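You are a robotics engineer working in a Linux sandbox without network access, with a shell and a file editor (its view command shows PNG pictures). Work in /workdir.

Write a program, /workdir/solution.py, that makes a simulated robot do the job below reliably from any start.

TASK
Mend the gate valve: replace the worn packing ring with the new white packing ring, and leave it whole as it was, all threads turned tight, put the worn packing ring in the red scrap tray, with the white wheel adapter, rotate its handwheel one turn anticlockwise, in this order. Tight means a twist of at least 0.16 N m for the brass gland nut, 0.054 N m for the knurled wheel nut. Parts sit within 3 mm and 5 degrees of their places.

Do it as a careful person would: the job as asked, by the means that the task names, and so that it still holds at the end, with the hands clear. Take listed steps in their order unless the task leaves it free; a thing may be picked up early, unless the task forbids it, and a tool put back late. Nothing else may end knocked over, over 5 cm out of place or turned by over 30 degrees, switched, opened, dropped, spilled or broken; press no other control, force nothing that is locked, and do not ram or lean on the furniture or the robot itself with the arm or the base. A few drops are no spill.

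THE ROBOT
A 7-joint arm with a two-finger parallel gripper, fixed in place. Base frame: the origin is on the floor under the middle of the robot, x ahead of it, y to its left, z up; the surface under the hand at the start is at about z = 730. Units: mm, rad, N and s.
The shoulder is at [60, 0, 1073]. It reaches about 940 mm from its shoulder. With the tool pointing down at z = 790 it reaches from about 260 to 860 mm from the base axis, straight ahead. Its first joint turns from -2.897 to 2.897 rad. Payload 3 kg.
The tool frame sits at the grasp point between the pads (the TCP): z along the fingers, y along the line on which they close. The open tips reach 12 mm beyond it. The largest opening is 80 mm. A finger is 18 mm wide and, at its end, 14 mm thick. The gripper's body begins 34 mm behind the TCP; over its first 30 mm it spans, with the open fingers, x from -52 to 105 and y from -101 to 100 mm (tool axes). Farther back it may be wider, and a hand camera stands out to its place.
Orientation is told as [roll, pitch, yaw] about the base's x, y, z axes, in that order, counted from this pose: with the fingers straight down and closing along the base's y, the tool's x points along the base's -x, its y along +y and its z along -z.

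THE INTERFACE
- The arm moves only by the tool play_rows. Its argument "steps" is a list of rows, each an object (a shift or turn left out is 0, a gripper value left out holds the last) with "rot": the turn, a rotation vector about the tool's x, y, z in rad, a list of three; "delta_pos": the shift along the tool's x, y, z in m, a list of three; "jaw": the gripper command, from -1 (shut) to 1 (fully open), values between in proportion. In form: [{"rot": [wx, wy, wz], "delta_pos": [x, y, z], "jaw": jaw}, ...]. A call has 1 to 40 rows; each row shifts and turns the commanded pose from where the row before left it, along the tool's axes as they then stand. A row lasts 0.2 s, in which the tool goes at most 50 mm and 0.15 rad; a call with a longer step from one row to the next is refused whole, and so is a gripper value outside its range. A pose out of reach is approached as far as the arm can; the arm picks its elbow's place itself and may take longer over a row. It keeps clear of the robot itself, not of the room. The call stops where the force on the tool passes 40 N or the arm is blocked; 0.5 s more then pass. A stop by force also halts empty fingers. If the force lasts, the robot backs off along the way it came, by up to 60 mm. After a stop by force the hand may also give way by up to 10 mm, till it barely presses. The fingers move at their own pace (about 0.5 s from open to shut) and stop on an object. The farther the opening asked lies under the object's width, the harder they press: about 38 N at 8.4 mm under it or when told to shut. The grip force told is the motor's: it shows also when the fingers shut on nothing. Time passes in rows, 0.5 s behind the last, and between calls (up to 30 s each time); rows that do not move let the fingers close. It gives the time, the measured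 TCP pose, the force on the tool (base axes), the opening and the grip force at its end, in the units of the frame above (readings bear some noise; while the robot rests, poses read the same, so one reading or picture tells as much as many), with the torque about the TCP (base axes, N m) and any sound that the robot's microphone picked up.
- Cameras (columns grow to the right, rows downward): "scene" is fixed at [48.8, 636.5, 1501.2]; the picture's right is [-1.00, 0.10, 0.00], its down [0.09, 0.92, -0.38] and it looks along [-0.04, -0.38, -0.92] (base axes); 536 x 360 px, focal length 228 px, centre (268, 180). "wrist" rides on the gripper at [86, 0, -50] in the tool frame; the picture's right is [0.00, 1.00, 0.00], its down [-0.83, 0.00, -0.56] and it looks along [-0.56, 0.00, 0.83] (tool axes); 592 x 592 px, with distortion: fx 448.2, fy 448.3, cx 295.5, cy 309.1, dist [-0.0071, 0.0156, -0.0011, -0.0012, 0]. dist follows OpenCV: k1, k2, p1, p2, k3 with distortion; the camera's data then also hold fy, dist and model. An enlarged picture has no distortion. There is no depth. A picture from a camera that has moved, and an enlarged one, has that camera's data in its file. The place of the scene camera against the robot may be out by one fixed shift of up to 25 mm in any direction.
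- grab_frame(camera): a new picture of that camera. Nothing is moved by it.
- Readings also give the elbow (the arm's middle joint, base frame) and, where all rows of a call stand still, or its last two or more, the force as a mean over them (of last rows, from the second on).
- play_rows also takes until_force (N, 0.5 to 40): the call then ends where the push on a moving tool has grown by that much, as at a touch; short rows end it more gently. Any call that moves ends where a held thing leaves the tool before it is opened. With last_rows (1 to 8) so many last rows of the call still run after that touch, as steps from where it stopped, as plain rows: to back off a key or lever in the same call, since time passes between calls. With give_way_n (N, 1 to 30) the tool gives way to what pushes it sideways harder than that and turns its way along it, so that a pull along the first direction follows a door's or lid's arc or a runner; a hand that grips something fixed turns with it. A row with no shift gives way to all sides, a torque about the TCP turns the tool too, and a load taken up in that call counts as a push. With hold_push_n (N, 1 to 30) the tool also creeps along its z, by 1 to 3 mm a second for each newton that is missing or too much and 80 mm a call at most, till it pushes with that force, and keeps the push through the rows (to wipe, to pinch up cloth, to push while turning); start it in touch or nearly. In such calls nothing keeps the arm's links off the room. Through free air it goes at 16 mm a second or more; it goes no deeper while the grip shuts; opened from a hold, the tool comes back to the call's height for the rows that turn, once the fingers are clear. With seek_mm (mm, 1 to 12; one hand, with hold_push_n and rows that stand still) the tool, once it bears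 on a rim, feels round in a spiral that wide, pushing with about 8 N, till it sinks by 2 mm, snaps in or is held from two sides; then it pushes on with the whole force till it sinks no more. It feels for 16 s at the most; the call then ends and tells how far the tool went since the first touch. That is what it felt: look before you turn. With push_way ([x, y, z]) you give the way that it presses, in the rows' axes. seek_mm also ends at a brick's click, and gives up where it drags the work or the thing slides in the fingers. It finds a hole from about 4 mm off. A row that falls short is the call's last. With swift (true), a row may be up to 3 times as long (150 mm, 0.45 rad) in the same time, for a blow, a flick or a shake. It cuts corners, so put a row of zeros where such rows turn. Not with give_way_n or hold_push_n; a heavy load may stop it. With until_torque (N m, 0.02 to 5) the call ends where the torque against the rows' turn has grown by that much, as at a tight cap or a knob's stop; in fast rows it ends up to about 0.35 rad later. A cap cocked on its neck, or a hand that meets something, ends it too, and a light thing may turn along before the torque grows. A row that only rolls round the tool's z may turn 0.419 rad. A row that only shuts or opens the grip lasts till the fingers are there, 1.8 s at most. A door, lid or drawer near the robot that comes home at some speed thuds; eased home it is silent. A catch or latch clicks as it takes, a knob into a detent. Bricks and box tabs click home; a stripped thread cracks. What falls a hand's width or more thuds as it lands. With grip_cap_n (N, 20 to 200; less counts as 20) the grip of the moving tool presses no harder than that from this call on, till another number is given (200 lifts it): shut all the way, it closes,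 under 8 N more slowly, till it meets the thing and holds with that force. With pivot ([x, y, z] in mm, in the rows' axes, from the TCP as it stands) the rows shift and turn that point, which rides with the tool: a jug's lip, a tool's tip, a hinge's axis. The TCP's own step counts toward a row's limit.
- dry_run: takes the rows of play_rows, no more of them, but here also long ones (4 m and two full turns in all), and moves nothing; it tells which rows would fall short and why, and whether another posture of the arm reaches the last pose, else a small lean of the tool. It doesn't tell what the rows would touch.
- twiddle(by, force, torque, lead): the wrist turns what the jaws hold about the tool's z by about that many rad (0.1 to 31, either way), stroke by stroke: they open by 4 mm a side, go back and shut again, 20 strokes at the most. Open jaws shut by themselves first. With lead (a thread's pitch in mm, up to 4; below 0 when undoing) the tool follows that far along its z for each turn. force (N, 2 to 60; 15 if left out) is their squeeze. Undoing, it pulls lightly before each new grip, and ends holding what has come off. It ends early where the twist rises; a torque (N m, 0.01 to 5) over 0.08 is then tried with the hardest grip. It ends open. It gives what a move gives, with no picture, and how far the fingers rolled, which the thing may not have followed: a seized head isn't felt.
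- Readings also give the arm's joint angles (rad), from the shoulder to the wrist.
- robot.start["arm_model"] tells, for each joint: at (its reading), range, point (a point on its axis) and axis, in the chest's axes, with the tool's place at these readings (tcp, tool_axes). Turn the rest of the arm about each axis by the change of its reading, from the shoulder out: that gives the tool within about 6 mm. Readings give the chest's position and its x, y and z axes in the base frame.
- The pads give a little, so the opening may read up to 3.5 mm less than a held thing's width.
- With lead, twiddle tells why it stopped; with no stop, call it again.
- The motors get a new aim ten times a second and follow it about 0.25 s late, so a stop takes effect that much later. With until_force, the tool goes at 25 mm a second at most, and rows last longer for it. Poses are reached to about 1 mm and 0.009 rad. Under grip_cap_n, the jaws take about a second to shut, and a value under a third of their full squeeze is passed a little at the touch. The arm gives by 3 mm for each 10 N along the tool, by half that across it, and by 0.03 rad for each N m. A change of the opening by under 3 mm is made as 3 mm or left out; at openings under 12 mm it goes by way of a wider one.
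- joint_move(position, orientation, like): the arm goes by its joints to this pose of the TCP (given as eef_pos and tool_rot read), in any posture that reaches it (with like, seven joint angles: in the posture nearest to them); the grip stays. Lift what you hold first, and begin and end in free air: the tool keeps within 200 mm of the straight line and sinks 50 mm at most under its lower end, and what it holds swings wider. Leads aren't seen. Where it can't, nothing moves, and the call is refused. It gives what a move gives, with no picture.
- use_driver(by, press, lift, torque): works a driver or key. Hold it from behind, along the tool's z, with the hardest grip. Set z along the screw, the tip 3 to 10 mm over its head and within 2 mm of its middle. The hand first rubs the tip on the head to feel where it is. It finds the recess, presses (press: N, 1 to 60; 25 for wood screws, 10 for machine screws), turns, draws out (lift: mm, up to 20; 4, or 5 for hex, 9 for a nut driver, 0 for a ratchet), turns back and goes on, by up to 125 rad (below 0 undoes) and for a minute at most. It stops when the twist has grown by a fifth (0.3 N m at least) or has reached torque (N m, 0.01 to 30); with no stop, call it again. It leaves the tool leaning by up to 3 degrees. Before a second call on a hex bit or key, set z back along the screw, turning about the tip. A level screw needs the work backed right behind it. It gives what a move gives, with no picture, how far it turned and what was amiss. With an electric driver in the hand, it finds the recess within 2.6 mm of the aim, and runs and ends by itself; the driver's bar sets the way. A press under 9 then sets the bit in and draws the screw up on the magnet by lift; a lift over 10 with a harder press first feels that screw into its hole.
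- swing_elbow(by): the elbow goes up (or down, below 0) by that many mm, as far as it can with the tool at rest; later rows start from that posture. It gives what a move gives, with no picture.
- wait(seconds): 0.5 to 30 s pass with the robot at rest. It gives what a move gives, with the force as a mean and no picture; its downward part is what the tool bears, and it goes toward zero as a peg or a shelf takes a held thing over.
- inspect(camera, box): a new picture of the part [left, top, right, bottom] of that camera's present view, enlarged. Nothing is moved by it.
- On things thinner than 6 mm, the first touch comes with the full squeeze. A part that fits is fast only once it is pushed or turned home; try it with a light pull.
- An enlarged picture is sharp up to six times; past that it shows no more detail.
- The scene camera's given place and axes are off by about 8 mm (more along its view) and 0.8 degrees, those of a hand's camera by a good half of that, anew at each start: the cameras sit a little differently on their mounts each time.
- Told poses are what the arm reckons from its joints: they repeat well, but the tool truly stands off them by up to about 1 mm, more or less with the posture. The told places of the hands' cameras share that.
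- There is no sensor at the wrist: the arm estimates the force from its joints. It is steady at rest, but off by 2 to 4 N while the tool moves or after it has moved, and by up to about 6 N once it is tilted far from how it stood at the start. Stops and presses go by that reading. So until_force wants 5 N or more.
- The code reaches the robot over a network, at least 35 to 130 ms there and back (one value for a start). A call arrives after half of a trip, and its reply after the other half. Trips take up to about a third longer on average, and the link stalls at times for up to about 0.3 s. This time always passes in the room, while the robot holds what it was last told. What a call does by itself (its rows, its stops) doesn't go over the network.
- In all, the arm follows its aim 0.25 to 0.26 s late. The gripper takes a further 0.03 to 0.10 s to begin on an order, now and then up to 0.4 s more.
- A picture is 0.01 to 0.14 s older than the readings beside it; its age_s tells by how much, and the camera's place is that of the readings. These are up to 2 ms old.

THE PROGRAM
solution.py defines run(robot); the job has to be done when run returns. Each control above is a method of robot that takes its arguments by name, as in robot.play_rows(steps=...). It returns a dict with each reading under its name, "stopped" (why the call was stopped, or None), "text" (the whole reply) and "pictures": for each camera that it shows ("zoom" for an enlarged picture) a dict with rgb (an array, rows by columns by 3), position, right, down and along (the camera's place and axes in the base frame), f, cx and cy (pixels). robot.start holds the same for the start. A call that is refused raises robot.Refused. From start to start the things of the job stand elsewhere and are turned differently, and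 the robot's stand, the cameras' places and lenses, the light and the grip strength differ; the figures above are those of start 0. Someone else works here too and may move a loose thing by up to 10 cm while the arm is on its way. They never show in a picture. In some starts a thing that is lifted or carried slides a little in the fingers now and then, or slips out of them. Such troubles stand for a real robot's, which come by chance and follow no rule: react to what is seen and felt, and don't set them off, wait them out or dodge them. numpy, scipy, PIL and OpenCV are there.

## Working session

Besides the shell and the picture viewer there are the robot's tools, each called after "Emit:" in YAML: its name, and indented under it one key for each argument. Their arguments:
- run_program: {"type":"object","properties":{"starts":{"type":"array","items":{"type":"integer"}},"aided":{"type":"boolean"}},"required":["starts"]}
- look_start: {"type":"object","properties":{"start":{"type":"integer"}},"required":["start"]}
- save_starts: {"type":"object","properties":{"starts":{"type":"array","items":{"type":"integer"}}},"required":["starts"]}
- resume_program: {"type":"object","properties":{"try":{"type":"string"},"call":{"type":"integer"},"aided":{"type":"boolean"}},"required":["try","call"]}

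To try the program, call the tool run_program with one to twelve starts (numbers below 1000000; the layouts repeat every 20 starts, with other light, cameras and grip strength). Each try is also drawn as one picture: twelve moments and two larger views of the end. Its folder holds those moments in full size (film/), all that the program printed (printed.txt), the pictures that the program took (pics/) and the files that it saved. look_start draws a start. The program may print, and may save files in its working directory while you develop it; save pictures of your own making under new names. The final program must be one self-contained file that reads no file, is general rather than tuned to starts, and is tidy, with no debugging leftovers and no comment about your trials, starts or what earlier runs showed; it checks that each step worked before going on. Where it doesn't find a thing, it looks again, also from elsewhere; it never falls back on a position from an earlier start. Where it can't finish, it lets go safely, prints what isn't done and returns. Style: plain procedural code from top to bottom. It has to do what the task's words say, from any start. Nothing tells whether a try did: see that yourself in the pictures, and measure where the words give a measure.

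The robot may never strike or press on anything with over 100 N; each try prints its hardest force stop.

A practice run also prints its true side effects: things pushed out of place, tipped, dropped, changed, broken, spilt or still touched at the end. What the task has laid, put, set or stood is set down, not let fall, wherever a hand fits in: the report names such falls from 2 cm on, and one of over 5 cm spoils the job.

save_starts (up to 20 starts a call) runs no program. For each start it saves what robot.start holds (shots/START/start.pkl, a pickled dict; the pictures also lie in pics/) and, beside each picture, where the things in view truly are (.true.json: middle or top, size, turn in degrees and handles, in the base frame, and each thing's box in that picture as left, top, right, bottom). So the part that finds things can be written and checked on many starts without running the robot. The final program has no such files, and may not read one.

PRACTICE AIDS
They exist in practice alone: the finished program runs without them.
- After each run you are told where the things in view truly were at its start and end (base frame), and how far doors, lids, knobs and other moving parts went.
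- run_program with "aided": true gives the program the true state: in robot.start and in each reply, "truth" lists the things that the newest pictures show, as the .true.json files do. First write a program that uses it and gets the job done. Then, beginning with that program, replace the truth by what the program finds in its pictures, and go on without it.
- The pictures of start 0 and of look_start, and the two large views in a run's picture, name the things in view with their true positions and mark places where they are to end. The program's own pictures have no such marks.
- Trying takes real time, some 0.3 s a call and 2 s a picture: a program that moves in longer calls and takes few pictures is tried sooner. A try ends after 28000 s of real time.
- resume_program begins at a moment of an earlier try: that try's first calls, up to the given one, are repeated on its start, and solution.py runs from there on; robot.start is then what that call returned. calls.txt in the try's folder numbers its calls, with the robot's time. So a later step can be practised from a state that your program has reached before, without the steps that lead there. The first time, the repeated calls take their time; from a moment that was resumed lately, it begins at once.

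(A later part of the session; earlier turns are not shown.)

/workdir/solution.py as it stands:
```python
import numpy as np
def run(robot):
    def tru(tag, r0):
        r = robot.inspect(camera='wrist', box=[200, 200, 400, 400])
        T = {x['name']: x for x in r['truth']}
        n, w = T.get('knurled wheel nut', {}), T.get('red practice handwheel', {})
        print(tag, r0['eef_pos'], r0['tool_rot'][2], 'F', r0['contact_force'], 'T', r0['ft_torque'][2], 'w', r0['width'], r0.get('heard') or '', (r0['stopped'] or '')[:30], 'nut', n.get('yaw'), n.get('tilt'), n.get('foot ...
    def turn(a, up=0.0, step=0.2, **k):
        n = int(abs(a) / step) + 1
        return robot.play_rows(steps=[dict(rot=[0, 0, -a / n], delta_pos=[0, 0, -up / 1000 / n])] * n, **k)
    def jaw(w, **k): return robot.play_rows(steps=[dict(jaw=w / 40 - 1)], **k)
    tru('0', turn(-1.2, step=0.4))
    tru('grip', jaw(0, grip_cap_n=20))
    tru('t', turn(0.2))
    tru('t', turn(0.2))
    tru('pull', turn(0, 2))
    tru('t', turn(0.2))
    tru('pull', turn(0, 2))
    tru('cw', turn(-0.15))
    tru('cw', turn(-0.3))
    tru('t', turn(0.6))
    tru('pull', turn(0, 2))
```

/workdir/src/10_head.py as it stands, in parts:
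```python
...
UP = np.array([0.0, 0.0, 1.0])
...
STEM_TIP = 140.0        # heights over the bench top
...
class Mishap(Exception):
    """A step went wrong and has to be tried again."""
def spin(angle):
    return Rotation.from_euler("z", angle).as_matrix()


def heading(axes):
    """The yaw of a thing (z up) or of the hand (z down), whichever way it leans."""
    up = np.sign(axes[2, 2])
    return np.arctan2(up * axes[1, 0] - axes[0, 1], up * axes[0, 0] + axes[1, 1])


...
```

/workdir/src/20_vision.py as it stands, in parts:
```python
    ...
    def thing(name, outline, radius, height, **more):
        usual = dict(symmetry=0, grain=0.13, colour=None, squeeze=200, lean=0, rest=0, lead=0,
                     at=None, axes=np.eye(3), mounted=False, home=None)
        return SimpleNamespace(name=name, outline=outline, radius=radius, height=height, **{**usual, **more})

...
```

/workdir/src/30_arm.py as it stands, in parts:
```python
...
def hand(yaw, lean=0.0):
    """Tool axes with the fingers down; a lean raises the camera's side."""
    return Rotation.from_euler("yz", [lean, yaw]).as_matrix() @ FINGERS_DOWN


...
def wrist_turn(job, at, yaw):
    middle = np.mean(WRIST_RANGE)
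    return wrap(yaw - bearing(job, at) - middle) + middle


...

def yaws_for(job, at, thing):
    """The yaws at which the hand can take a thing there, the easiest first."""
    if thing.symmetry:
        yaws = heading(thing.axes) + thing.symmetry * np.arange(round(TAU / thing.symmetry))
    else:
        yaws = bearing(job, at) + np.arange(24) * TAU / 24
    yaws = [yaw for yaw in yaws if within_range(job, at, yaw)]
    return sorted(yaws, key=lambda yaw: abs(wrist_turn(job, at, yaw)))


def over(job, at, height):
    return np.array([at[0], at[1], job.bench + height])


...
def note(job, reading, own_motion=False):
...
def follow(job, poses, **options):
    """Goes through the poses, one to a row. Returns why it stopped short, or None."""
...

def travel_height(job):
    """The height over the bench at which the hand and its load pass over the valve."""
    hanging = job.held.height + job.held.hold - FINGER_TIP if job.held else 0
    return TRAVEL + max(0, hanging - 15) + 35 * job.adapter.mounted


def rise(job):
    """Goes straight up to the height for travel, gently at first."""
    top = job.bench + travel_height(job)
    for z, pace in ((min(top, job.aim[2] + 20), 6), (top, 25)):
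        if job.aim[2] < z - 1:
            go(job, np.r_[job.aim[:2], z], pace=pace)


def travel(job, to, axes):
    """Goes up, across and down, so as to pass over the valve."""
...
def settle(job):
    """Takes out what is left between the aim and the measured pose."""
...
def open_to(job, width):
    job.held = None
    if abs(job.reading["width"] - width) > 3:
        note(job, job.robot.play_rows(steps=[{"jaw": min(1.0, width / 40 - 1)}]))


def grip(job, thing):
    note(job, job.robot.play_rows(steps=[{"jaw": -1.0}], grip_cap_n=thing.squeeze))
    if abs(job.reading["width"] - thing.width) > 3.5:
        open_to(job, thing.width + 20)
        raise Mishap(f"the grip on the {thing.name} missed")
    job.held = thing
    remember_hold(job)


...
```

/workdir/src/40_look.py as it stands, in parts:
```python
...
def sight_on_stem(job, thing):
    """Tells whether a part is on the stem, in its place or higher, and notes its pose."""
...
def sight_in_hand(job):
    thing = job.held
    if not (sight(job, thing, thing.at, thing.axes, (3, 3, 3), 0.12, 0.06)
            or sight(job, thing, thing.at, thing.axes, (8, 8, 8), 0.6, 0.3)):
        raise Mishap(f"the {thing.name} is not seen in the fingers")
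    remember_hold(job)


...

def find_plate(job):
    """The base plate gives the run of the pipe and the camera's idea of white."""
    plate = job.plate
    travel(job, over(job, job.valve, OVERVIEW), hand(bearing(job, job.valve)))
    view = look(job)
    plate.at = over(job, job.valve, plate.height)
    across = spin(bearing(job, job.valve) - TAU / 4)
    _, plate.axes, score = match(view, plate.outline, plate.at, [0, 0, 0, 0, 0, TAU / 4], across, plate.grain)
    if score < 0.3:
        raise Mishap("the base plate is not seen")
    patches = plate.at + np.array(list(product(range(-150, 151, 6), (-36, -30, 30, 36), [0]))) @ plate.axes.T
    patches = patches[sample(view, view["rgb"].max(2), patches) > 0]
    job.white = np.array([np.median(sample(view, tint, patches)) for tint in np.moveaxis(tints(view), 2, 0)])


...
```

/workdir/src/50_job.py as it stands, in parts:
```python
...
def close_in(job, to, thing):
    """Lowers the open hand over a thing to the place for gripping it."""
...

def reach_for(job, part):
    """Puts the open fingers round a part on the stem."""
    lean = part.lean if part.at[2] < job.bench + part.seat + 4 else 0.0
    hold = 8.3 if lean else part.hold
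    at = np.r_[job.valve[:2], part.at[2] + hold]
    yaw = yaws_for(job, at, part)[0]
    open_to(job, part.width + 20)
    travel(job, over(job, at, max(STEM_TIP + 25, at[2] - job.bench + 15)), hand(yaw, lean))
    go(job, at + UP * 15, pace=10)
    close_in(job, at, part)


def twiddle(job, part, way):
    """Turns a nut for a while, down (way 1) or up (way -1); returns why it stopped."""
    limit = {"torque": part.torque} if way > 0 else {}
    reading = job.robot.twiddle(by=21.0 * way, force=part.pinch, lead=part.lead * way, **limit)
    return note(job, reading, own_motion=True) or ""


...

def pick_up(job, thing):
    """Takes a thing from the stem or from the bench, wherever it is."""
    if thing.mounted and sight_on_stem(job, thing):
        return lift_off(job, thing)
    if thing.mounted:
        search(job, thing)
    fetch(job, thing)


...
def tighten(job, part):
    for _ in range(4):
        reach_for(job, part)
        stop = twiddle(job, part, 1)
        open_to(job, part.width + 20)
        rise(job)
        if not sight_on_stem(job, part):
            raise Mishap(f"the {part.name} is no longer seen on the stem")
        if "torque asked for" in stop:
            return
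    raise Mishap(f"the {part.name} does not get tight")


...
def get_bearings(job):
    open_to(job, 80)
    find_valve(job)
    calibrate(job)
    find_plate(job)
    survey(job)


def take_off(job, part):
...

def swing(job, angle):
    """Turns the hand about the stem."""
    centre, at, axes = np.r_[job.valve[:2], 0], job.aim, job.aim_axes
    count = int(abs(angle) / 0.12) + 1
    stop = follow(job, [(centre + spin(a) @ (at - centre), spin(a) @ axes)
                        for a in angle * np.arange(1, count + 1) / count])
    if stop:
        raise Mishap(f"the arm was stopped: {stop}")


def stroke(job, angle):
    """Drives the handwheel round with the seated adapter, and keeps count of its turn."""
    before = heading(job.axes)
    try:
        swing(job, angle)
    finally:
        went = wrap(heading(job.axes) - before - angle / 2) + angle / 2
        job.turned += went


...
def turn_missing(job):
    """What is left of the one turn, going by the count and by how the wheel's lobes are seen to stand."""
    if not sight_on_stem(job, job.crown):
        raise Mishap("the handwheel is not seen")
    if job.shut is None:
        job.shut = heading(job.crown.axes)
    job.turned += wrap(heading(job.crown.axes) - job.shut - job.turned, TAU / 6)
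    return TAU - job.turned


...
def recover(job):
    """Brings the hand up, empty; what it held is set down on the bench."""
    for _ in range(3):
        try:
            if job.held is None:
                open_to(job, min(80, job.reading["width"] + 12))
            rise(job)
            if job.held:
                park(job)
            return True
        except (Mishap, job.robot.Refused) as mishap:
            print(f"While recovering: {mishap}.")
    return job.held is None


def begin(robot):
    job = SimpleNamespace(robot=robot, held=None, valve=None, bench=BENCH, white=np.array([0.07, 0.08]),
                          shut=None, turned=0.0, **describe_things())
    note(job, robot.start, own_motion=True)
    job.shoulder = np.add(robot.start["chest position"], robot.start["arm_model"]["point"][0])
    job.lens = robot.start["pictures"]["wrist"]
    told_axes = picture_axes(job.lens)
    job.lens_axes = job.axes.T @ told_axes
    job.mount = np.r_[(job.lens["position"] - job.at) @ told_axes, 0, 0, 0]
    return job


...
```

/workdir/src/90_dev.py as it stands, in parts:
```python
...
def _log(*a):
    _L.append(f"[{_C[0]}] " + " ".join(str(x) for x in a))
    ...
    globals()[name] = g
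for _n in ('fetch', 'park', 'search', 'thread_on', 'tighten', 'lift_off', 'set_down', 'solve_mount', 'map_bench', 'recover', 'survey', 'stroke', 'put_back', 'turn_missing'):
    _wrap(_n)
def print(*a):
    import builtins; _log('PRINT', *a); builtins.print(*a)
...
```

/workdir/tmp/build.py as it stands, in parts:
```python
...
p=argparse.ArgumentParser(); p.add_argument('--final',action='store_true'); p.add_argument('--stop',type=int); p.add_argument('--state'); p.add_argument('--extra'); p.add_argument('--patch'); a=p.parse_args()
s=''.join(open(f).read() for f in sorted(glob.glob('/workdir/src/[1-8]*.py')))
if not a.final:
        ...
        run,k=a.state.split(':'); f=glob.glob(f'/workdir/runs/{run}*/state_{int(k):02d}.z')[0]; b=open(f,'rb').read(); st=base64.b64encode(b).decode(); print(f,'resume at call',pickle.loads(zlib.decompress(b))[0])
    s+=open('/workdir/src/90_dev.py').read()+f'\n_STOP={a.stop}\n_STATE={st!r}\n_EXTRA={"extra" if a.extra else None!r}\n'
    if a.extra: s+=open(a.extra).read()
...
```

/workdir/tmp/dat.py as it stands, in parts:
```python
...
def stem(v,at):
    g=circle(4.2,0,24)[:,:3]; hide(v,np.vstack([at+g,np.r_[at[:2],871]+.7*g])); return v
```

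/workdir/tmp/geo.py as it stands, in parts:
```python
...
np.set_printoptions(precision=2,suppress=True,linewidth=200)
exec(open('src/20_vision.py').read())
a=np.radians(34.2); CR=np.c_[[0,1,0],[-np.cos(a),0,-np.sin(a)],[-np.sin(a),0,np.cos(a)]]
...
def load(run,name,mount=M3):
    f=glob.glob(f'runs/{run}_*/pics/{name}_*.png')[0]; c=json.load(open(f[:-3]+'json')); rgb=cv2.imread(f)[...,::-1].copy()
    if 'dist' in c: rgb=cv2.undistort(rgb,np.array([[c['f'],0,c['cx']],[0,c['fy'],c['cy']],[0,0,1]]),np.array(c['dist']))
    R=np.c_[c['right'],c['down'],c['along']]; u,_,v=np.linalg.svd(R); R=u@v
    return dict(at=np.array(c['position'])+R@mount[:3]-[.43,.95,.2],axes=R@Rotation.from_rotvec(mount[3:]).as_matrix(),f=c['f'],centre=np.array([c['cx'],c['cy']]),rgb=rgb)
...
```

Emit:
resume_program:
  try: "022_start8"
  call: 54
  aided: true

```text
start 8: the program ran to its end; ended at 165 s after 22 calls; force stops 0; side effects: wheel nut is still touched; picture: runs/027_start8/film.png
truly, at the start (base frame, mm): white packing ring middle [187.0, 612.0, 748.0], turned -45.0 degrees; red practice handwheel middle [364.0, 407.0, 855.0], turned -45.0 degrees; knurled wheel nut middle [364.0, 407.0, 866.0], turned -45.0 degrees; red scrap tray top [393.0, 606.0, 734.0], turned -10.0 degrees; white wheel adapter middle [534.0, 508.0, 760.0], turned 17.0 degrees
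truly, at the end (base frame, mm): white packing ring middle [187.0, 612.0, 748.0], turned -45.0 degrees; brass gland nut middle [364.0, 407.0, 824.0], turned -45.0 degrees; red practice handwheel middle [364.0, 407.0, 855.0], turned -18.0 degrees; knurled wheel nut middle [364.0, 407.0, 875.0], turned 47.0 degrees; red scrap tray top [393.0, 606.0, 734.0], turned -10.0 degrees; white wheel adapter middle [534.0, 508.0, 760.0], turned 17.0 degrees; brass valve stem middle [364.0, 407.0, 839.0], turned to 27.3 degrees (shut 0.0, open 1440.0); red scrap tray middle [393.0, 606.0, 743.0], turned -10.0 degrees; leaflet middle [632.0, 661.0, 863.0], turned -48.0 degrees
truly, parts that move: brass valve stem turns from 0 (shut) to 1440 (open) degrees: 27.3 at the start, 27.3 to 27.3 on the way, 27.3 at the end
0 [364.1, 406.2, 878.6] 0.756 F [-0.4, 1.3, -0.6] T 0.04 w 27.7   nut 3.0 0 862.0 wheel -40.0
grip [363.9, 406.3, 878.5] 0.759 F [0.2, 0.8, -0.8] T -0.07 w 16.9   nut 3.0 0 862.0 wheel -40.0
t [364.0, 406.2, 878.5] 0.957 F [-0.9, 0.1, 0.6] T -0.06 w 16.9   nut 14.0 0 862.0 wheel -29.0
t [364.0, 406.2, 878.5] 1.156 F [-0.1, 0.7, 0.3] T -0.15 w 16.9   nut 25.0 0 862.0 wheel -18.0
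pull [364.2, 406.4, 881.0] 1.157 F [-1.4, 1.5, -0.1] T -0.13 w 16.9   nut 26.0 0 864.0 wheel -18.0
t [364.0, 406.4, 880.6] 1.365 F [-0.6, 0.1, -1.2] T -0.12 w 16.9   nut 37.0 0 864.0 wheel -18.0
pull [364.0, 406.2, 882.6] 1.363 F [-1.0, -0.4, -1.1] T -0.06 w 16.9   nut 37.0 0 865.0 wheel -18.0
cw [363.7, 406.4, 882.9] 1.211 F [-0.9, 0.7, -0.1] T -0.12 w 16.9   nut 29.0 0 866.0 wheel -18.0
cw [364.0, 406.1, 882.3] 0.904 F [-0.4, 1.1, -0.1] T -0.05 w 16.9   nut 11.0 0 865.0 wheel -18.0
t [363.6, 406.6, 883.0] 1.512 F [-0.6, -0.2, -0.4] T 0.02 w 16.7   nut 48.0 0 866.0 wheel -18.0
pull [363.7, 406.3, 884.8] 1.51 F [-0.2, -0.7, 0.8] T -0.12 w 16.7   nut 47.0 0 868.0 wheel -18.0
```

```bash
cd /workdir && cat > tmp/ed.py <<'EOF'
def sub(f,a,b,n=1):
    s=open(f).read(); assert s.count(a)>=1,(f,a); assert n==0 or s.count(a)==n,(f,a,s.count(a)); open(f,'w').write(s.replace(a,b))
def rep(f,start,end,new):
    s=open(f).read(); i=s.index(start); j=s.index(end,i+1) if end else len(s); open(f,'w').write(s[:i]+new+s[j:])
H,V,A,K,J,D=['/workdir/src/'+n for n in('10_head.py','20_vision.py','30_arm.py','40_look.py','50_job.py','90_dev.py')]
EOF
python3 - <<'EOF'
exec(open('/workdir/tmp/ed.py').read())
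rep(J,'def swing(','def stroke(','')
sub(A,'''def travel_height(job):''','''def swing(job, angle, climb=0.0, pace=0.12):
    """Turns the hand about the stem; pace is in rad for each row."""
    centre, at, axes = np.r_[job.valve[:2], 0], job.aim, job.aim_axes
    count = int(abs(angle) / pace) + 1
    stop = follow(job, [(centre + spin(k * angle) @ (at - centre) + k * climb * UP, spin(k * angle) @ axes)
                        for k in np.arange(1, count + 1) / count])
    if stop:
        raise Mishap(f"the arm was stopped: {stop}")


def travel_height(job):''')
sub(A,'''def yaws_for(job, at, thing):
    """The yaws at which the hand can take a thing there, the easiest first."""''','''def yaws_for(job, at, thing, best=0.0):
    """The yaws at which the hand can take a thing there, first those that turn the wrist nearest to best."""''')
sub(A,"key=lambda yaw: abs(wrist_turn(job, at, yaw)))","key=lambda yaw: abs(wrist_turn(job, at, yaw) - best))")
sub(A,'''abs(job.reading["width"] - thing.width) > 3.5''','''not -3.5 < job.reading["width"] - thing.width < 4.5''')
rep(J,'def reach_for(','def pick_up(','''def reach_for(job, part, wrist=0.0):
    """Puts the open fingers round a part on the stem."""
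    lean = part.lean if part.at[2] < job.bench + part.seat + 4 else 0.0
    hold = 8.3 if lean else part.hold
    at = np.r_[job.valve[:2], part.at[2] + hold]
    yaw = yaws_for(job, at, part, wrist)[0]
    open_to(job, part.width + 20)
    travel(job, over(job, at, max(STEM_TIP + 25, at[2] - job.bench + 15)), hand(yaw, lean))
    go(job, at + UP * 15, pace=10)
    close_in(job, at, part)


def unscrew(job, nut):
    """Undoes a nut by half turns till it follows a light pull, and keeps hold of it."""
    reach_for(job, nut, wrist=-0.8)
    for _ in range(10):
        grip(job, nut)
        swing(job, np.pi, climb=nut.lead / 2, pace=0.35)
        level = job.at[2]
        go(job, job.aim + UP * 3.5)
        if job.at[2] > level + 2.2:
            return
        go(job, job.aim - UP * 3.5)
        open_to(job, nut.width + 13)
        swing(job, -np.pi, pace=0.4)
        settle(job)
    raise Mishap(f"the {nut.name} has not come off its thread")


def lift_off(job, part):
    """Takes a part that has been sighted on the stem."""
    if part.lead:
        unscrew(job, part)
    else:
        reach_for(job, part)
        grip(job, part)
    free = STEM_TIP + 6 + part.height + job.at[2] - part.at[2]
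    go(job, over(job, job.aim, max(free, job.aim[2] - job.bench + 20)), pace=4)
    part.mounted = False
    sight_in_hand(job)


''')
sub(J,'''        stop = twiddle(job, part, 1)
''','''        reading = job.robot.twiddle(by=21.0, force=part.pinch, lead=part.lead, torque=part.torque)
        stop = note(job, reading, own_motion=True) or ""
''')
sub(J,'''            if job.held is None:
                open_to''','''            if job.held is None or job.held.mounted:
                open_to''')
sub(J,'''    find_plate(job)
''','''    if not sight_on_stem(job, job.crown):
        raise Mishap("the handwheel is not seen")
    job.shut = heading(job.crown.axes)
    find_plate(job)
''')
sub(J,'''    if job.shut is None:
        job.shut = heading(job.crown.axes)
''','')
sub(J,"shut=None, turned=0.0","turned=0.0")
sub(D,"'recover', 'survey',","'recover', 'survey', 'unscrew',")
EOF
cat > tmp/e2.py <<'EOF'

def tru(job, tag):
    job.robot.inspect(camera='wrist', box=[200, 200, 400, 400])
    _log(tag, [(x['name'][:9], x.get('yaw'), x.get('foot_top_z', [0])[0]) for x in _TR if 'handwheel' in x['name'] or 'knurled' in x['name'] or 'gland nut' in x['name']], [x['now'] for x in _TR if 'now' in x and 'stem' in x['name']])
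def series(job, part, torques):
    for t in torques:
        rise(job); sight_on_stem(job, part); reach_for(job, part); tru(job, 'TQ before')
        grip(job, part); swing(job, 0.8, 0.1); open_to(job, part.width + 13); tru(job, 'TQ loose')
        r = job.robot.twiddle(by=3.0, force=part.pinch, lead=part.lead, torque=t); note(job, r, True); open_to(job, part.width + 20)
        rise(job); tru(job, f'TQ after {t}')
_go = go
def go(job, to, axes=None, pace=40):
    z, a = job.at[2], job.aim[2]; _go(job, to, axes, pace)
    if abs(to[2] - a - 3.5) < 0.01: _log('PULL gain %.1f' % (job.at[2] - z), job.reading['contact_force'], 'w', job.reading['width'], np.round(job.reading['joint angles'], 1), job.at - job.valve)
def extra(job):
    get_bearings(job)
    k = int(job.robot.start['eef_pos'][0]) % 2
    if k:
        series(job, job.nut, (0.03, 0.054, 0.09, 0.13, 0.2))
    take_off(job, job.nut); take_off(job, job.wheel)
    if not k:
        series(job, job.gland, (0.1, 0.16, 0.25, 0.35, 0.5))
    take_off(job, job.gland)
    print('end')
EOF
python3 tmp/build.py --extra tmp/e2.py; python3 -c "
import pickle
for s in range(20): print(s,int(pickle.load(open(f'/workdir/shots/{s}/start.pkl','rb'))['eef_pos'][0])%2,end='; ')"
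```

```text
1360 lines
0 0; 1 1; 2 1; 3 0; 4 1; 5 0; 6 0; 7 0; 8 0; 9 0; 10 1; 11 0; 12 1; 13 1; 14 1; 15 0; 16 0; 17 0; 18 0; 19 1; 
```

```bash
cd /workdir && ls && wc -l src/*.py solution.py && cat tmp/e2.py && cat tmp/build.py
```

```text
pics
runs
shots
solution.py
src
start0
tmp
    62 src/10_head.py
   297 src/20_vision.py
   206 src/30_arm.py
   314 src/40_look.py
   378 src/50_job.py
    75 src/90_dev.py
  1360 solution.py
  2692 total

def tru(job, tag):
    job.robot.inspect(camera='wrist', box=[200, 200, 400, 400])
    _log(tag, [(x['name'][:9], x.get('yaw'), x.get('foot_top_z', [0])[0]) for x in _TR if 'handwheel' in x['name'] or 'knurled' in x['name'] or 'gland nut' in x['name']], [x['now'] for x in _TR if 'now' in x and 'stem' in x['name']])
def series(job, part, torques):
    for t in torques:
        rise(job); sight_on_stem(job, part); reach_for(job, part); tru(job, 'TQ before')
        grip(job, part); swing(job, 0.8, 0.1); open_to(job, part.width + 13); tru(job, 'TQ loose')
        r = job.robot.twiddle(by=3.0, force=part.pinch, lead=part.lead, torque=t); note(job, r, True); open_to(job, part.width + 20)
        rise(job); tru(job, f'TQ after {t}')
_go = go
def go(job, to, axes=None, pace=40):
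    z, a = job.at[2], job.aim[2]; _go(job, to, axes, pace)
    if abs(to[2] - a - 3.5) < 0.01: _log('PULL gain %.1f' % (job.at[2] - z), job.reading['contact_force'], 'w', job.reading['width'], np.round(job.reading['joint angles'], 1), job.at - job.valve)
def extra(job):
    get_bearings(job)
    k = int(job.robot.start['eef_pos'][0]) % 2
    if k:
        series(job, job.nut, (0.03, 0.054, 0.09, 0.13, 0.2))
    take_off(job, job.nut); take_off(job, job.wheel)
    if not k:
        series(job, job.gland, (0.1, 0.16, 0.25, 0.35, 0.5))
    take_off(job, job.gland)
    print('end')
import sys,glob,base64,zlib,pickle,argparse
p=argparse.ArgumentParser(); p.add_argument('--final',action='store_true'); p.add_argument('--stop',type=int); p.add_argument('--state'); p.add_argument('--extra'); p.add_argument('--patch'); a=p.parse_args()
s=''.join(open(f).read() for f in sorted(glob.glob('/workdir/src/[1-8]*.py')))
if not a.final:
    st=''
    if a.state:
        run,k=a.state.split(':'); f=glob.glob(f'/workdir/runs/{run}*/state_{int(k):02d}.z')[0]; b=open(f,'rb').read(); st=base64.b64encode(b).decode(); print(f,'resume at call',pickle.loads(zlib.decompress(b))[0])
    s+=open('/workdir/src/90_dev.py').read()+f'\n_STOP={a.stop}\n_STATE={st!r}\n_EXTRA={"extra" if a.extra else None!r}\n'
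    if a.extra: s+=open(a.extra).read()
    if a.patch: s+=open(a.patch).read()
open('/workdir/solution.py','w').write(s); compile(s,'solution.py','exec'); print(len(s.splitlines()),'lines')
```

```bash
cd /workdir && cat src/10_head.py src/20_vision.py
```

```text
"""Repacks a gate valve, scraps the worn ring and opens the valve by one turn.

Units are mm, rad and N; places are in the robot's base frame. Things are found
by matching their edges in the pictures of the wrist camera.
"""
from itertools import product
from types import SimpleNamespace

import cv2
import numpy as np
from scipy.optimize import least_squares
from scipy.spatial.transform import Rotation

TAU = 2 * np.pi
UP = np.array([0.0, 0.0, 1.0])
FINGERS_DOWN = np.diag([-1.0, 1.0, -1.0])

BENCH = 730.0           # rough height of the bench top
STEM_TIP = 140.0        # heights over the bench top
TRAVEL = 172.0
OVERVIEW = 310.0
FINGER_TIP = 12.0       # along the tool from the TCP
PALM = -34.0
WRIST = (88.0, 207.0)    # from the wrist joint to the TCP, across and along the tool
ARM_LENGTH = 703.0      # the wrist joint keeps within this of the shoulder
WRIST_RANGE = (-1.8, 3.35)   # the hand's yaw against the bearing of the arm
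SURE = 0.5              # least score of a match
PLAY = 0.19             # the adapter's free turn on the handwheel, either way
TURN_TOLERANCE = 0.12
TRIES = 6


class Mishap(Exception):
    """A step went wrong and has to be tried again."""


def spin(angle):
    return Rotation.from_euler("z", angle).as_matrix()


def heading(axes):
    """The yaw of a thing (z up) or of the hand (z down), whichever way it leans."""
    up = np.sign(axes[2, 2])
    return np.arctan2(up * axes[1, 0] - axes[0, 1], up * axes[0, 0] + axes[1, 1])


def tilt(axes):
    return np.arccos(np.clip(axes[2, 2], -1, 1))


def wrap(angle, period=TAU):
    return (angle + period / 2) % period - period / 2


def apart(a, b):
    """Distance over the ground."""
    return np.linalg.norm(np.asarray(a)[..., :2] - np.asarray(b)[..., :2], axis=-1)


def box(low, high):
    return np.array(list(product(*zip(low, high))), float)


# ---------------------------------------------------------------- outlines
# An outline is an array of edge points in the thing's own frame (origin at the
# middle of its top, z up). Columns: place (3), tangent (3), the way it must face
# to be seen (3), and a bulge that moves it sideways in the picture (1), which
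# gives the silhouette of a rod or tube round it.

def circle(radius, z, count, side=0):
    """side 0: seen from above; 1: seen from outside; -1: seen from inside."""
    a = (np.arange(count) + 0.5) / count * TAU
    c, s, o = np.cos(a), np.sin(a), np.zeros(count)
    facing = np.c_[side * c, side * s, o + (side == 0)]
    return np.c_[radius * c, radius * s, o + z, -s, c, o, facing, o]


def line(a, b, count, facing=(0, 0, 1), bulge=0.0):
    a, b = np.array(a, float), np.array(b, float)
    k = (np.arange(count)[:, None] + 0.5) / count
    rest = np.r_[(b - a) / np.linalg.norm(b - a), facing, bulge]
    return np.c_[a + k * (b - a), np.tile(rest, (count, 1))]


def polygon(corners, z, count, outside=False):
    """Corners run anticlockwise; outside: each side is seen from outside only."""
    sides = []
    for a, b in zip(corners, np.roll(corners, -1, 0)):
        facing = (b[1] - a[1], a[0] - b[0], 0) if outside else (0, 0, 1)
        sides.append(line([*a, z], [*b, z], count, facing))
    return np.vstack(sides)


def regular(sides, across_flats):
    a = np.arange(sides) * TAU / sides
    return across_flats / 2 / np.cos(np.pi / sides) * np.c_[np.cos(a), np.sin(a)]


def rectangle(length, width):
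    return np.array([[1, 1], [-1, 1], [-1, -1], [1, -1]]) * [length / 2, width / 2]


def ring_outline(outer, bore, height, bevel, bore_bevel):
    return np.vstack([circle(outer - bevel, 0, 40), circle(outer, -bevel, 40, 1),
                      circle(bore + bore_bevel, 0, 32), circle(bore, -bore_bevel, 32, -1),
                      circle(outer, bevel - height, 40, 1)])


def gland_outline(flats=23.78, bevel=0.1, height=26.1, hole=4.58):
    corners = regular(6, flats)
    edges = [line([*c, -bevel], [*c, bevel - height], 8, (*c, 0)) for c in corners * 0.997]
    return np.vstack([polygon(regular(6, flats - 2 * bevel), 0, 10), polygon(corners, -bevel, 8, True),
                      polygon(corners, bevel - height, 8, True), *edges,
                      circle(hole + bevel, 0, 32), circle(hole, -bevel, 32, -1)])


def rim_outline():
    """The handwheel's rim: a tube with six lobes."""
    a = np.linspace(0, TAU, 720, endpoint=False)
    radius = np.cos(6 * np.outer(a, range(4))) @ (21.39, 1.72, 0.66, 0.23)
    centre = np.c_[radius * np.cos(a), radius * np.sin(a), np.full(720, -3.59)]
    tangent = np.roll(centre, -1, 0) - np.roll(centre, 1, 0)
    tangent /= np.linalg.norm(tangent, axis=1, keepdims=True)
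    rim = np.c_[centre, tangent, np.tile([0, 0, 1, 5.05], (720, 1))]
    return rim[np.isin(np.arange(720) % 120, (0, 2, 4, 7, 12, 24, 36, 48, 60, 72, 84, 96, 108, 113, 116, 118))]


def nut_outline(top):
    return np.vstack([circle(8.32, top, 48), circle(3.27, top, 32), circle(2.74, top - 0.54, 32, -1)])


def adapter_outline():
    """A disc with a rounded fin along x."""
    fin = [line([-28, 2.1 * s, -4.9], [28, 2.1 * s, -4.9], 20, (0, -s, 0.2), -4.9 * s) for s in (1, -1)]
    ends = [line([29.3 * s, -3, -4.9], [29.3 * s, 3, -4.9], 4, (-s, 0, 0.2), 4.9 * s) for s in (1, -1)]
    return np.vstack([circle(36, -44, 60), circle(36, -60, 40, 1), *fin, *ends])


def describe_things():
    """Sizes of the things. A gripper at a thing's yaw takes it the right way.

    symmetry: the turn after which it looks the same (0: it is round).
    hold: height of the TCP over its top in a grip; width: the opening then.
    seat: height of its top over the bench when it is on the valve;
    rest: how much higher it stands before it is screwed down.
    """
    def thing(name, outline, radius, height, **more):
        usual = dict(symmetry=0, grain=0.13, colour=None, squeeze=200, lean=0, rest=0, lead=0,
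                     at=None, axes=np.eye(3), mounted=False, home=None)
        return SimpleNamespace(name=name, outline=outline, radius=radius, height=height, **{**usual, **more})

    wheel = np.vstack([rim_outline(), circle(8.51, 0, 40), polygon(rectangle(5.85, 5.85), 0, 8)])
    crown = np.vstack([rim_outline(), nut_outline(14)[::2]])
    ring = ring_outline(7.74, 4.3, 7.96, 0.55, 0.76)
    collar = ring_outline(7.81, 4.3, 7.03, 0.42, 0.76)
    return dict(
        nut=thing("wheel nut", nut_outline(0), 9, 14, hold=3, width=16.7, seat=143, rest=3,
                  lead=1.0, pinch=20, torque=0.09),
        wheel=thing("handwheel", wheel, 29, 9, hold=4.3, width=49, seat=129, rest=1,
                    symmetry=TAU / 6, grain=0.3, colour="red"),
        crown=thing("handwheel with its nut", crown, 29, 9, seat=129, symmetry=TAU / 6, grain=0.3),
        gland=thing("gland nut", gland_outline(), 14, 26, hold=2.5, width=23.4, seat=107, rest=4,
                    symmetry=TAU / 6, lead=1.5, pinch=30, torque=0.25),
        collar=thing("gland ring", collar, 8, 7, hold=6.5, width=14.6, seat=103, squeeze=20),
        worn=thing("worn packing ring", ring, 8, 8, hold=5.8, width=14.3, seat=96, squeeze=20, lean=0.6),
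        new=thing("new packing ring", ring, 8, 8, hold=6.0, width=14.3, seat=96, squeeze=20),
        adapter=thing("wheel adapter", adapter_outline(), 36, 60, hold=-12, width=13.7, seat=178,
                      symmetry=TAU / 2, grain=0.35, colour="pale"),
        tray=thing("scrap tray", polygon(rectangle(106, 85), 0, 24), 70, 26,
                   symmetry=TAU / 2, grain=0.8, colour="red"),
        plate=thing("base plate", polygon(rectangle(410, 90), 0, 40), 210, 12, symmetry=TAU / 2, grain=1.5))


# ---------------------------------------------------------------- matching

def project(view, points):
    q = (np.asarray(points, float) - view["at"]) @ view["axes"]
    return q[..., :2] / q[..., 2:] * view["f"] + view["centre"]


def on_plane(view, pixels, z):
    d = (np.asarray(pixels, float) - view["centre"]) / view["f"]
    ray = np.concatenate([d, np.ones_like(d[..., :1])], -1) @ view["axes"].T
    return view["at"] + ray * (z - view["at"][2]) / ray[..., 2:]


def hide(view, points):
    """Leaves out of the view whatever lies behind the hull of these points."""
    points = points[(points - view["at"]) @ view["axes"][:, 2] > 10]
    if len(points):
        cv2.fillConvexPoly(view["shown"], cv2.convexHull(project(view, points).astype(np.int32)), 0)


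def placed(origin, axes, steps):
    """Poses from steps (shift, then turn, both in the given axes)."""
    turns = Rotation.from_euler("zyx", steps[..., :2:-1]).as_matrix()
    return origin + steps[..., :3] @ axes.T, axes @ turns


def draw(view, outline, origins, axes):
    """Pixels, picture normals and visibility of an outline at many poses."""
    kind = np.float32 if len(origins) > 1 else np.float64
    turn = (view["axes"].T @ axes).astype(kind).transpose(1, 0, 2)
    shift = ((origins - view["at"]) @ view["axes"]).astype(kind).T
    o = outline.T.astype(kind)
    q, t, facing = turn @ o[:3] + shift[..., None], turn @ o[3:6], turn @ o[6:9]
    normal = np.array([q[1] * t[2] - t[1] * q[2], t[0] * q[2] - q[0] * t[2]])
    normal /= np.hypot(*normal) + 1e-9
    pixels = q[:2] / q[2]
    if o[9].any():
        slant = np.sqrt(1 + (pixels * normal).sum(0) ** 2)
        pixels += normal * slant * o[9] / q[2]
    pixels = pixels * kind(view["f"]) + view["centre"].astype(kind)[:, None, None]
    return pixels, normal, (facing * q).sum(0) < 0


def edge_field(view, blur):
    """Per pixel: the edge's direction (as a doubled angle) whatever its contrast, and 1 if hidden."""
    smooth = cv2.GaussianBlur(16 * np.sqrt(view["rgb"].astype(np.float32) + 10), (0, 0), blur)
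    gx = cv2.Sobel(smooth, cv2.CV_32F, 1, 0) * blur / 8
    gy = cv2.Sobel(smooth, cv2.CV_32F, 0, 1) * blur / 8
    xx, yy, xy = (gx * gx).mean(2), (gy * gy).mean(2), (gx * gy).mean(2)
    shown = view["shown"] / (xx + yy + 1.5)
    return np.dstack([(xx - yy) * shown, 2 * xy * shown, 1 - view["shown"]]).astype(np.float32)


def agreement(view, field, outline, origins, axes):
    scores = []
    for i in range(0, len(origins), 4000):
        (u, v), (nx, ny), seen = draw(view, outline, origins[i:i + 4000], axes[i:i + 4000])
        e = cv2.remap(field, u.astype(np.float32), v.astype(np.float32), cv2.INTER_LINEAR)
        along = e[..., 0] * (nx * nx - ny * ny) + e[..., 1] * 2 * nx * ny
        scores.append((along * seen).sum(1) / ((seen * (1 - e[..., 2])).sum(1) + 1))
    return np.concatenate(scores)


def edge_points(view, outline, origin, axes, reach):
    """The strongest edge within reach (pixels) of each visible outline point."""
    pixels, normal, seen = draw(view, outline, origin[None], axes[None])
    pixels, normal = pixels[:, 0].T, normal[:, 0].T
    smooth = cv2.GaussianBlur(view["rgb"].astype(np.float32), (0, 0), 0.9)
    offsets = np.arange(-reach - 0.5, reach + 0.51, 0.25)
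    probe = pixels[:, None] + offsets[:, None] * normal[:, None]
    tangent = normal[:, None, ::-1] * [1, -1]
    profile = sum(cv2.remap(smooth, (probe + k * tangent).astype(np.float32), None, cv2.INTER_CUBIC)
                  for k in (-1.5, 0, 1.5)) / 3
    slope = np.linalg.norm(profile[:, 4:] - profile[:, :-4], axis=2)
    peak = slope.argmax(1)
    good = seen[0] & (peak > 0) & (peak < slope.shape[1] - 1) & (slope.max(1) > 1.5)
    good &= cv2.remap(view["shown"], probe.astype(np.float32), None, cv2.INTER_NEAREST).all(1)
    return (pixels + offsets[peak + 2, None] * normal)[good], good


def misses(view, outline, origin, axes, points):
    """How far (pixels) the drawn outline runs from the edge points found for it."""
    pixels, normal, _ = draw(view, outline, origin[None], axes[None])
    return ((pixels[:, 0].T - points) * normal[:, 0].T).sum(1)


def match(view, outline, origin, span, axes=np.eye(3), grain=0.13):
    """Finds an outline within +-span (3 shifts, 3 turns) of a pose.

    grain is the size (mm) of the finest detail to be matched. Returns the
    origin, the axes and a score from about 0 (nothing) to 1 (every edge seen).
    """
    origin, span = np.array(origin, float), np.array(span, float)
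    scale = view["f"] / abs((origin - view["at"]) @ view["axes"][:, 2])
    size = np.linalg.norm(outline[:, :2], axis=1).max()
    lever = np.array([1, 1, 1, size, size, size])
    grain = max(grain, 0.9 / scale)
    coarse = max(3 * grain, 0.45)
    cells = np.maximum(1, span * lever / coarse / [1, 1, 2, 3, 3, 1.5]).prod()
    random = np.random.default_rng(0)
    steps = random.uniform(-1, 1, (int(np.clip(8 * cells, 3000, 120000)), 6)) * span
    for blur in np.geomspace(coarse, grain, 5):
        field = edge_field(view, max(0.9, blur * scale))
        for _ in range(2):
            scores = agreement(view, field, outline, *placed(origin, axes, steps))
            best = steps[np.argsort(-scores)[:150]]
            jitter = random.normal(size=(3000, 6)) * blur / lever * random.choice([0.5, 1.5], (3000, 1))
            slide = (origin - view["at"]) @ axes
            slide *= 8 * blur / np.linalg.norm(slide) * (span[2] > 0)
            jitter[:, :3] += random.normal(size=(3000, 1)) * slide
            steps = np.vstack([best, np.clip(np.repeat(best, 20, 0) + jitter, -span, span)])
    step, free = best[0], span > 0

    def pose(values):
        step[free] = values
        return placed(origin, axes, step)

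    for reach in (2.2, 1.6):
        points, good = edge_points(view, outline, *pose(step[free]), max(1.5, reach * grain * scale))
        if good.sum() < 15:
            break
        before = step[free].copy()
        fit = least_squares(
            lambda x: np.r_[misses(view, outline[good], *pose(before + x / lever[free]), points), 0.2 * x],
            np.zeros(free.sum()), loss="cauchy", f_scale=0.6)
        pose(before + fit.x / lever[free])
    found, turned = pose(step[free])
    return found, turned, float(agreement(view, field, outline, found[None], turned[None])[0])


def tints(view):
    """Logarithms of red to green and of green to blue, per pixel."""
    level = np.log(cv2.GaussianBlur(view["rgb"].astype(np.float32), (0, 0), 1.5) + 6)
    return level[..., :2] - level[..., 1:]


def coloured(view, colour):
    red, yellow = np.moveaxis(tints(view) - view["white"], 2, 0)
    if colour == "red":
        return (red > 0.55) & (yellow < 0.35)
    if colour == "blue":
        return (red < -0.2) & (yellow < -0.2)
    if colour == "pale":
        return abs(red + yellow) < 0.25
    return (red > 0.08) & (red < 0.5) & (yellow < 0.65) & (red + yellow > 0.25)


def sample(view, image, points):
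    """An image of the view at these points in space; 0 outside of it."""
    pixels = project(view, points)
    pixels[(points - view["at"]) @ view["axes"][:, 2] < 10] = -1
    column, row = np.round(pixels).astype(int).T
    inside = (column >= 0) & (row >= 0) & (column < image.shape[1]) & (row < image.shape[0])
    return np.where(inside, image[row * inside, column * inside], 0)


def lattice(centre, reach, pitch):
    line_up = np.arange(-reach, reach + 1e-6, pitch)
    x, y = np.meshgrid(line_up, line_up)
    return centre + np.c_[x.ravel(), y.ravel(), np.zeros(x.size)]


def proposals(view, thing, centre, reach, colour, avoid):
    """The likeliest poses of a thing, level with centre, away from the places to avoid."""
    scale = view["f"] / np.linalg.norm(centre - view["at"])
    blur = max(0.5, thing.radius / 20, 0.9 / scale)
    places = lattice(centre, reach, 1.4 * blur)
    share = np.ones(view["rgb"].shape[:2], np.float32)
    if colour:
        share = cv2.blur(coloured(view, colour).astype(np.float32), (int(40 * scale) + 1,) * 2)
    places = places[sample(view, share, places) > 0.25]
    for other in avoid:
        places = places[apart(places, other.at) > other.radius]
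    if not len(places):
        return []
    field = edge_field(view, blur * scale)
    turns = spin(np.arange(0, thing.symmetry + 1e-6, 2.5 * blur / thing.radius)[:, None])
    scores = np.array([agreement(view, field, thing.outline[::2], places, np.tile(turn, (len(places), 1, 1)))
                       for turn in turns])
    found = []
    while len(found) < 3 and scores.max() > 0.3:
        turn, place = np.unravel_index(scores.argmax(), scores.shape)
        found.append((places[place], turns[turn]))
        scores[:, apart(places, places[place]) < thing.radius] = 0
    return found
```

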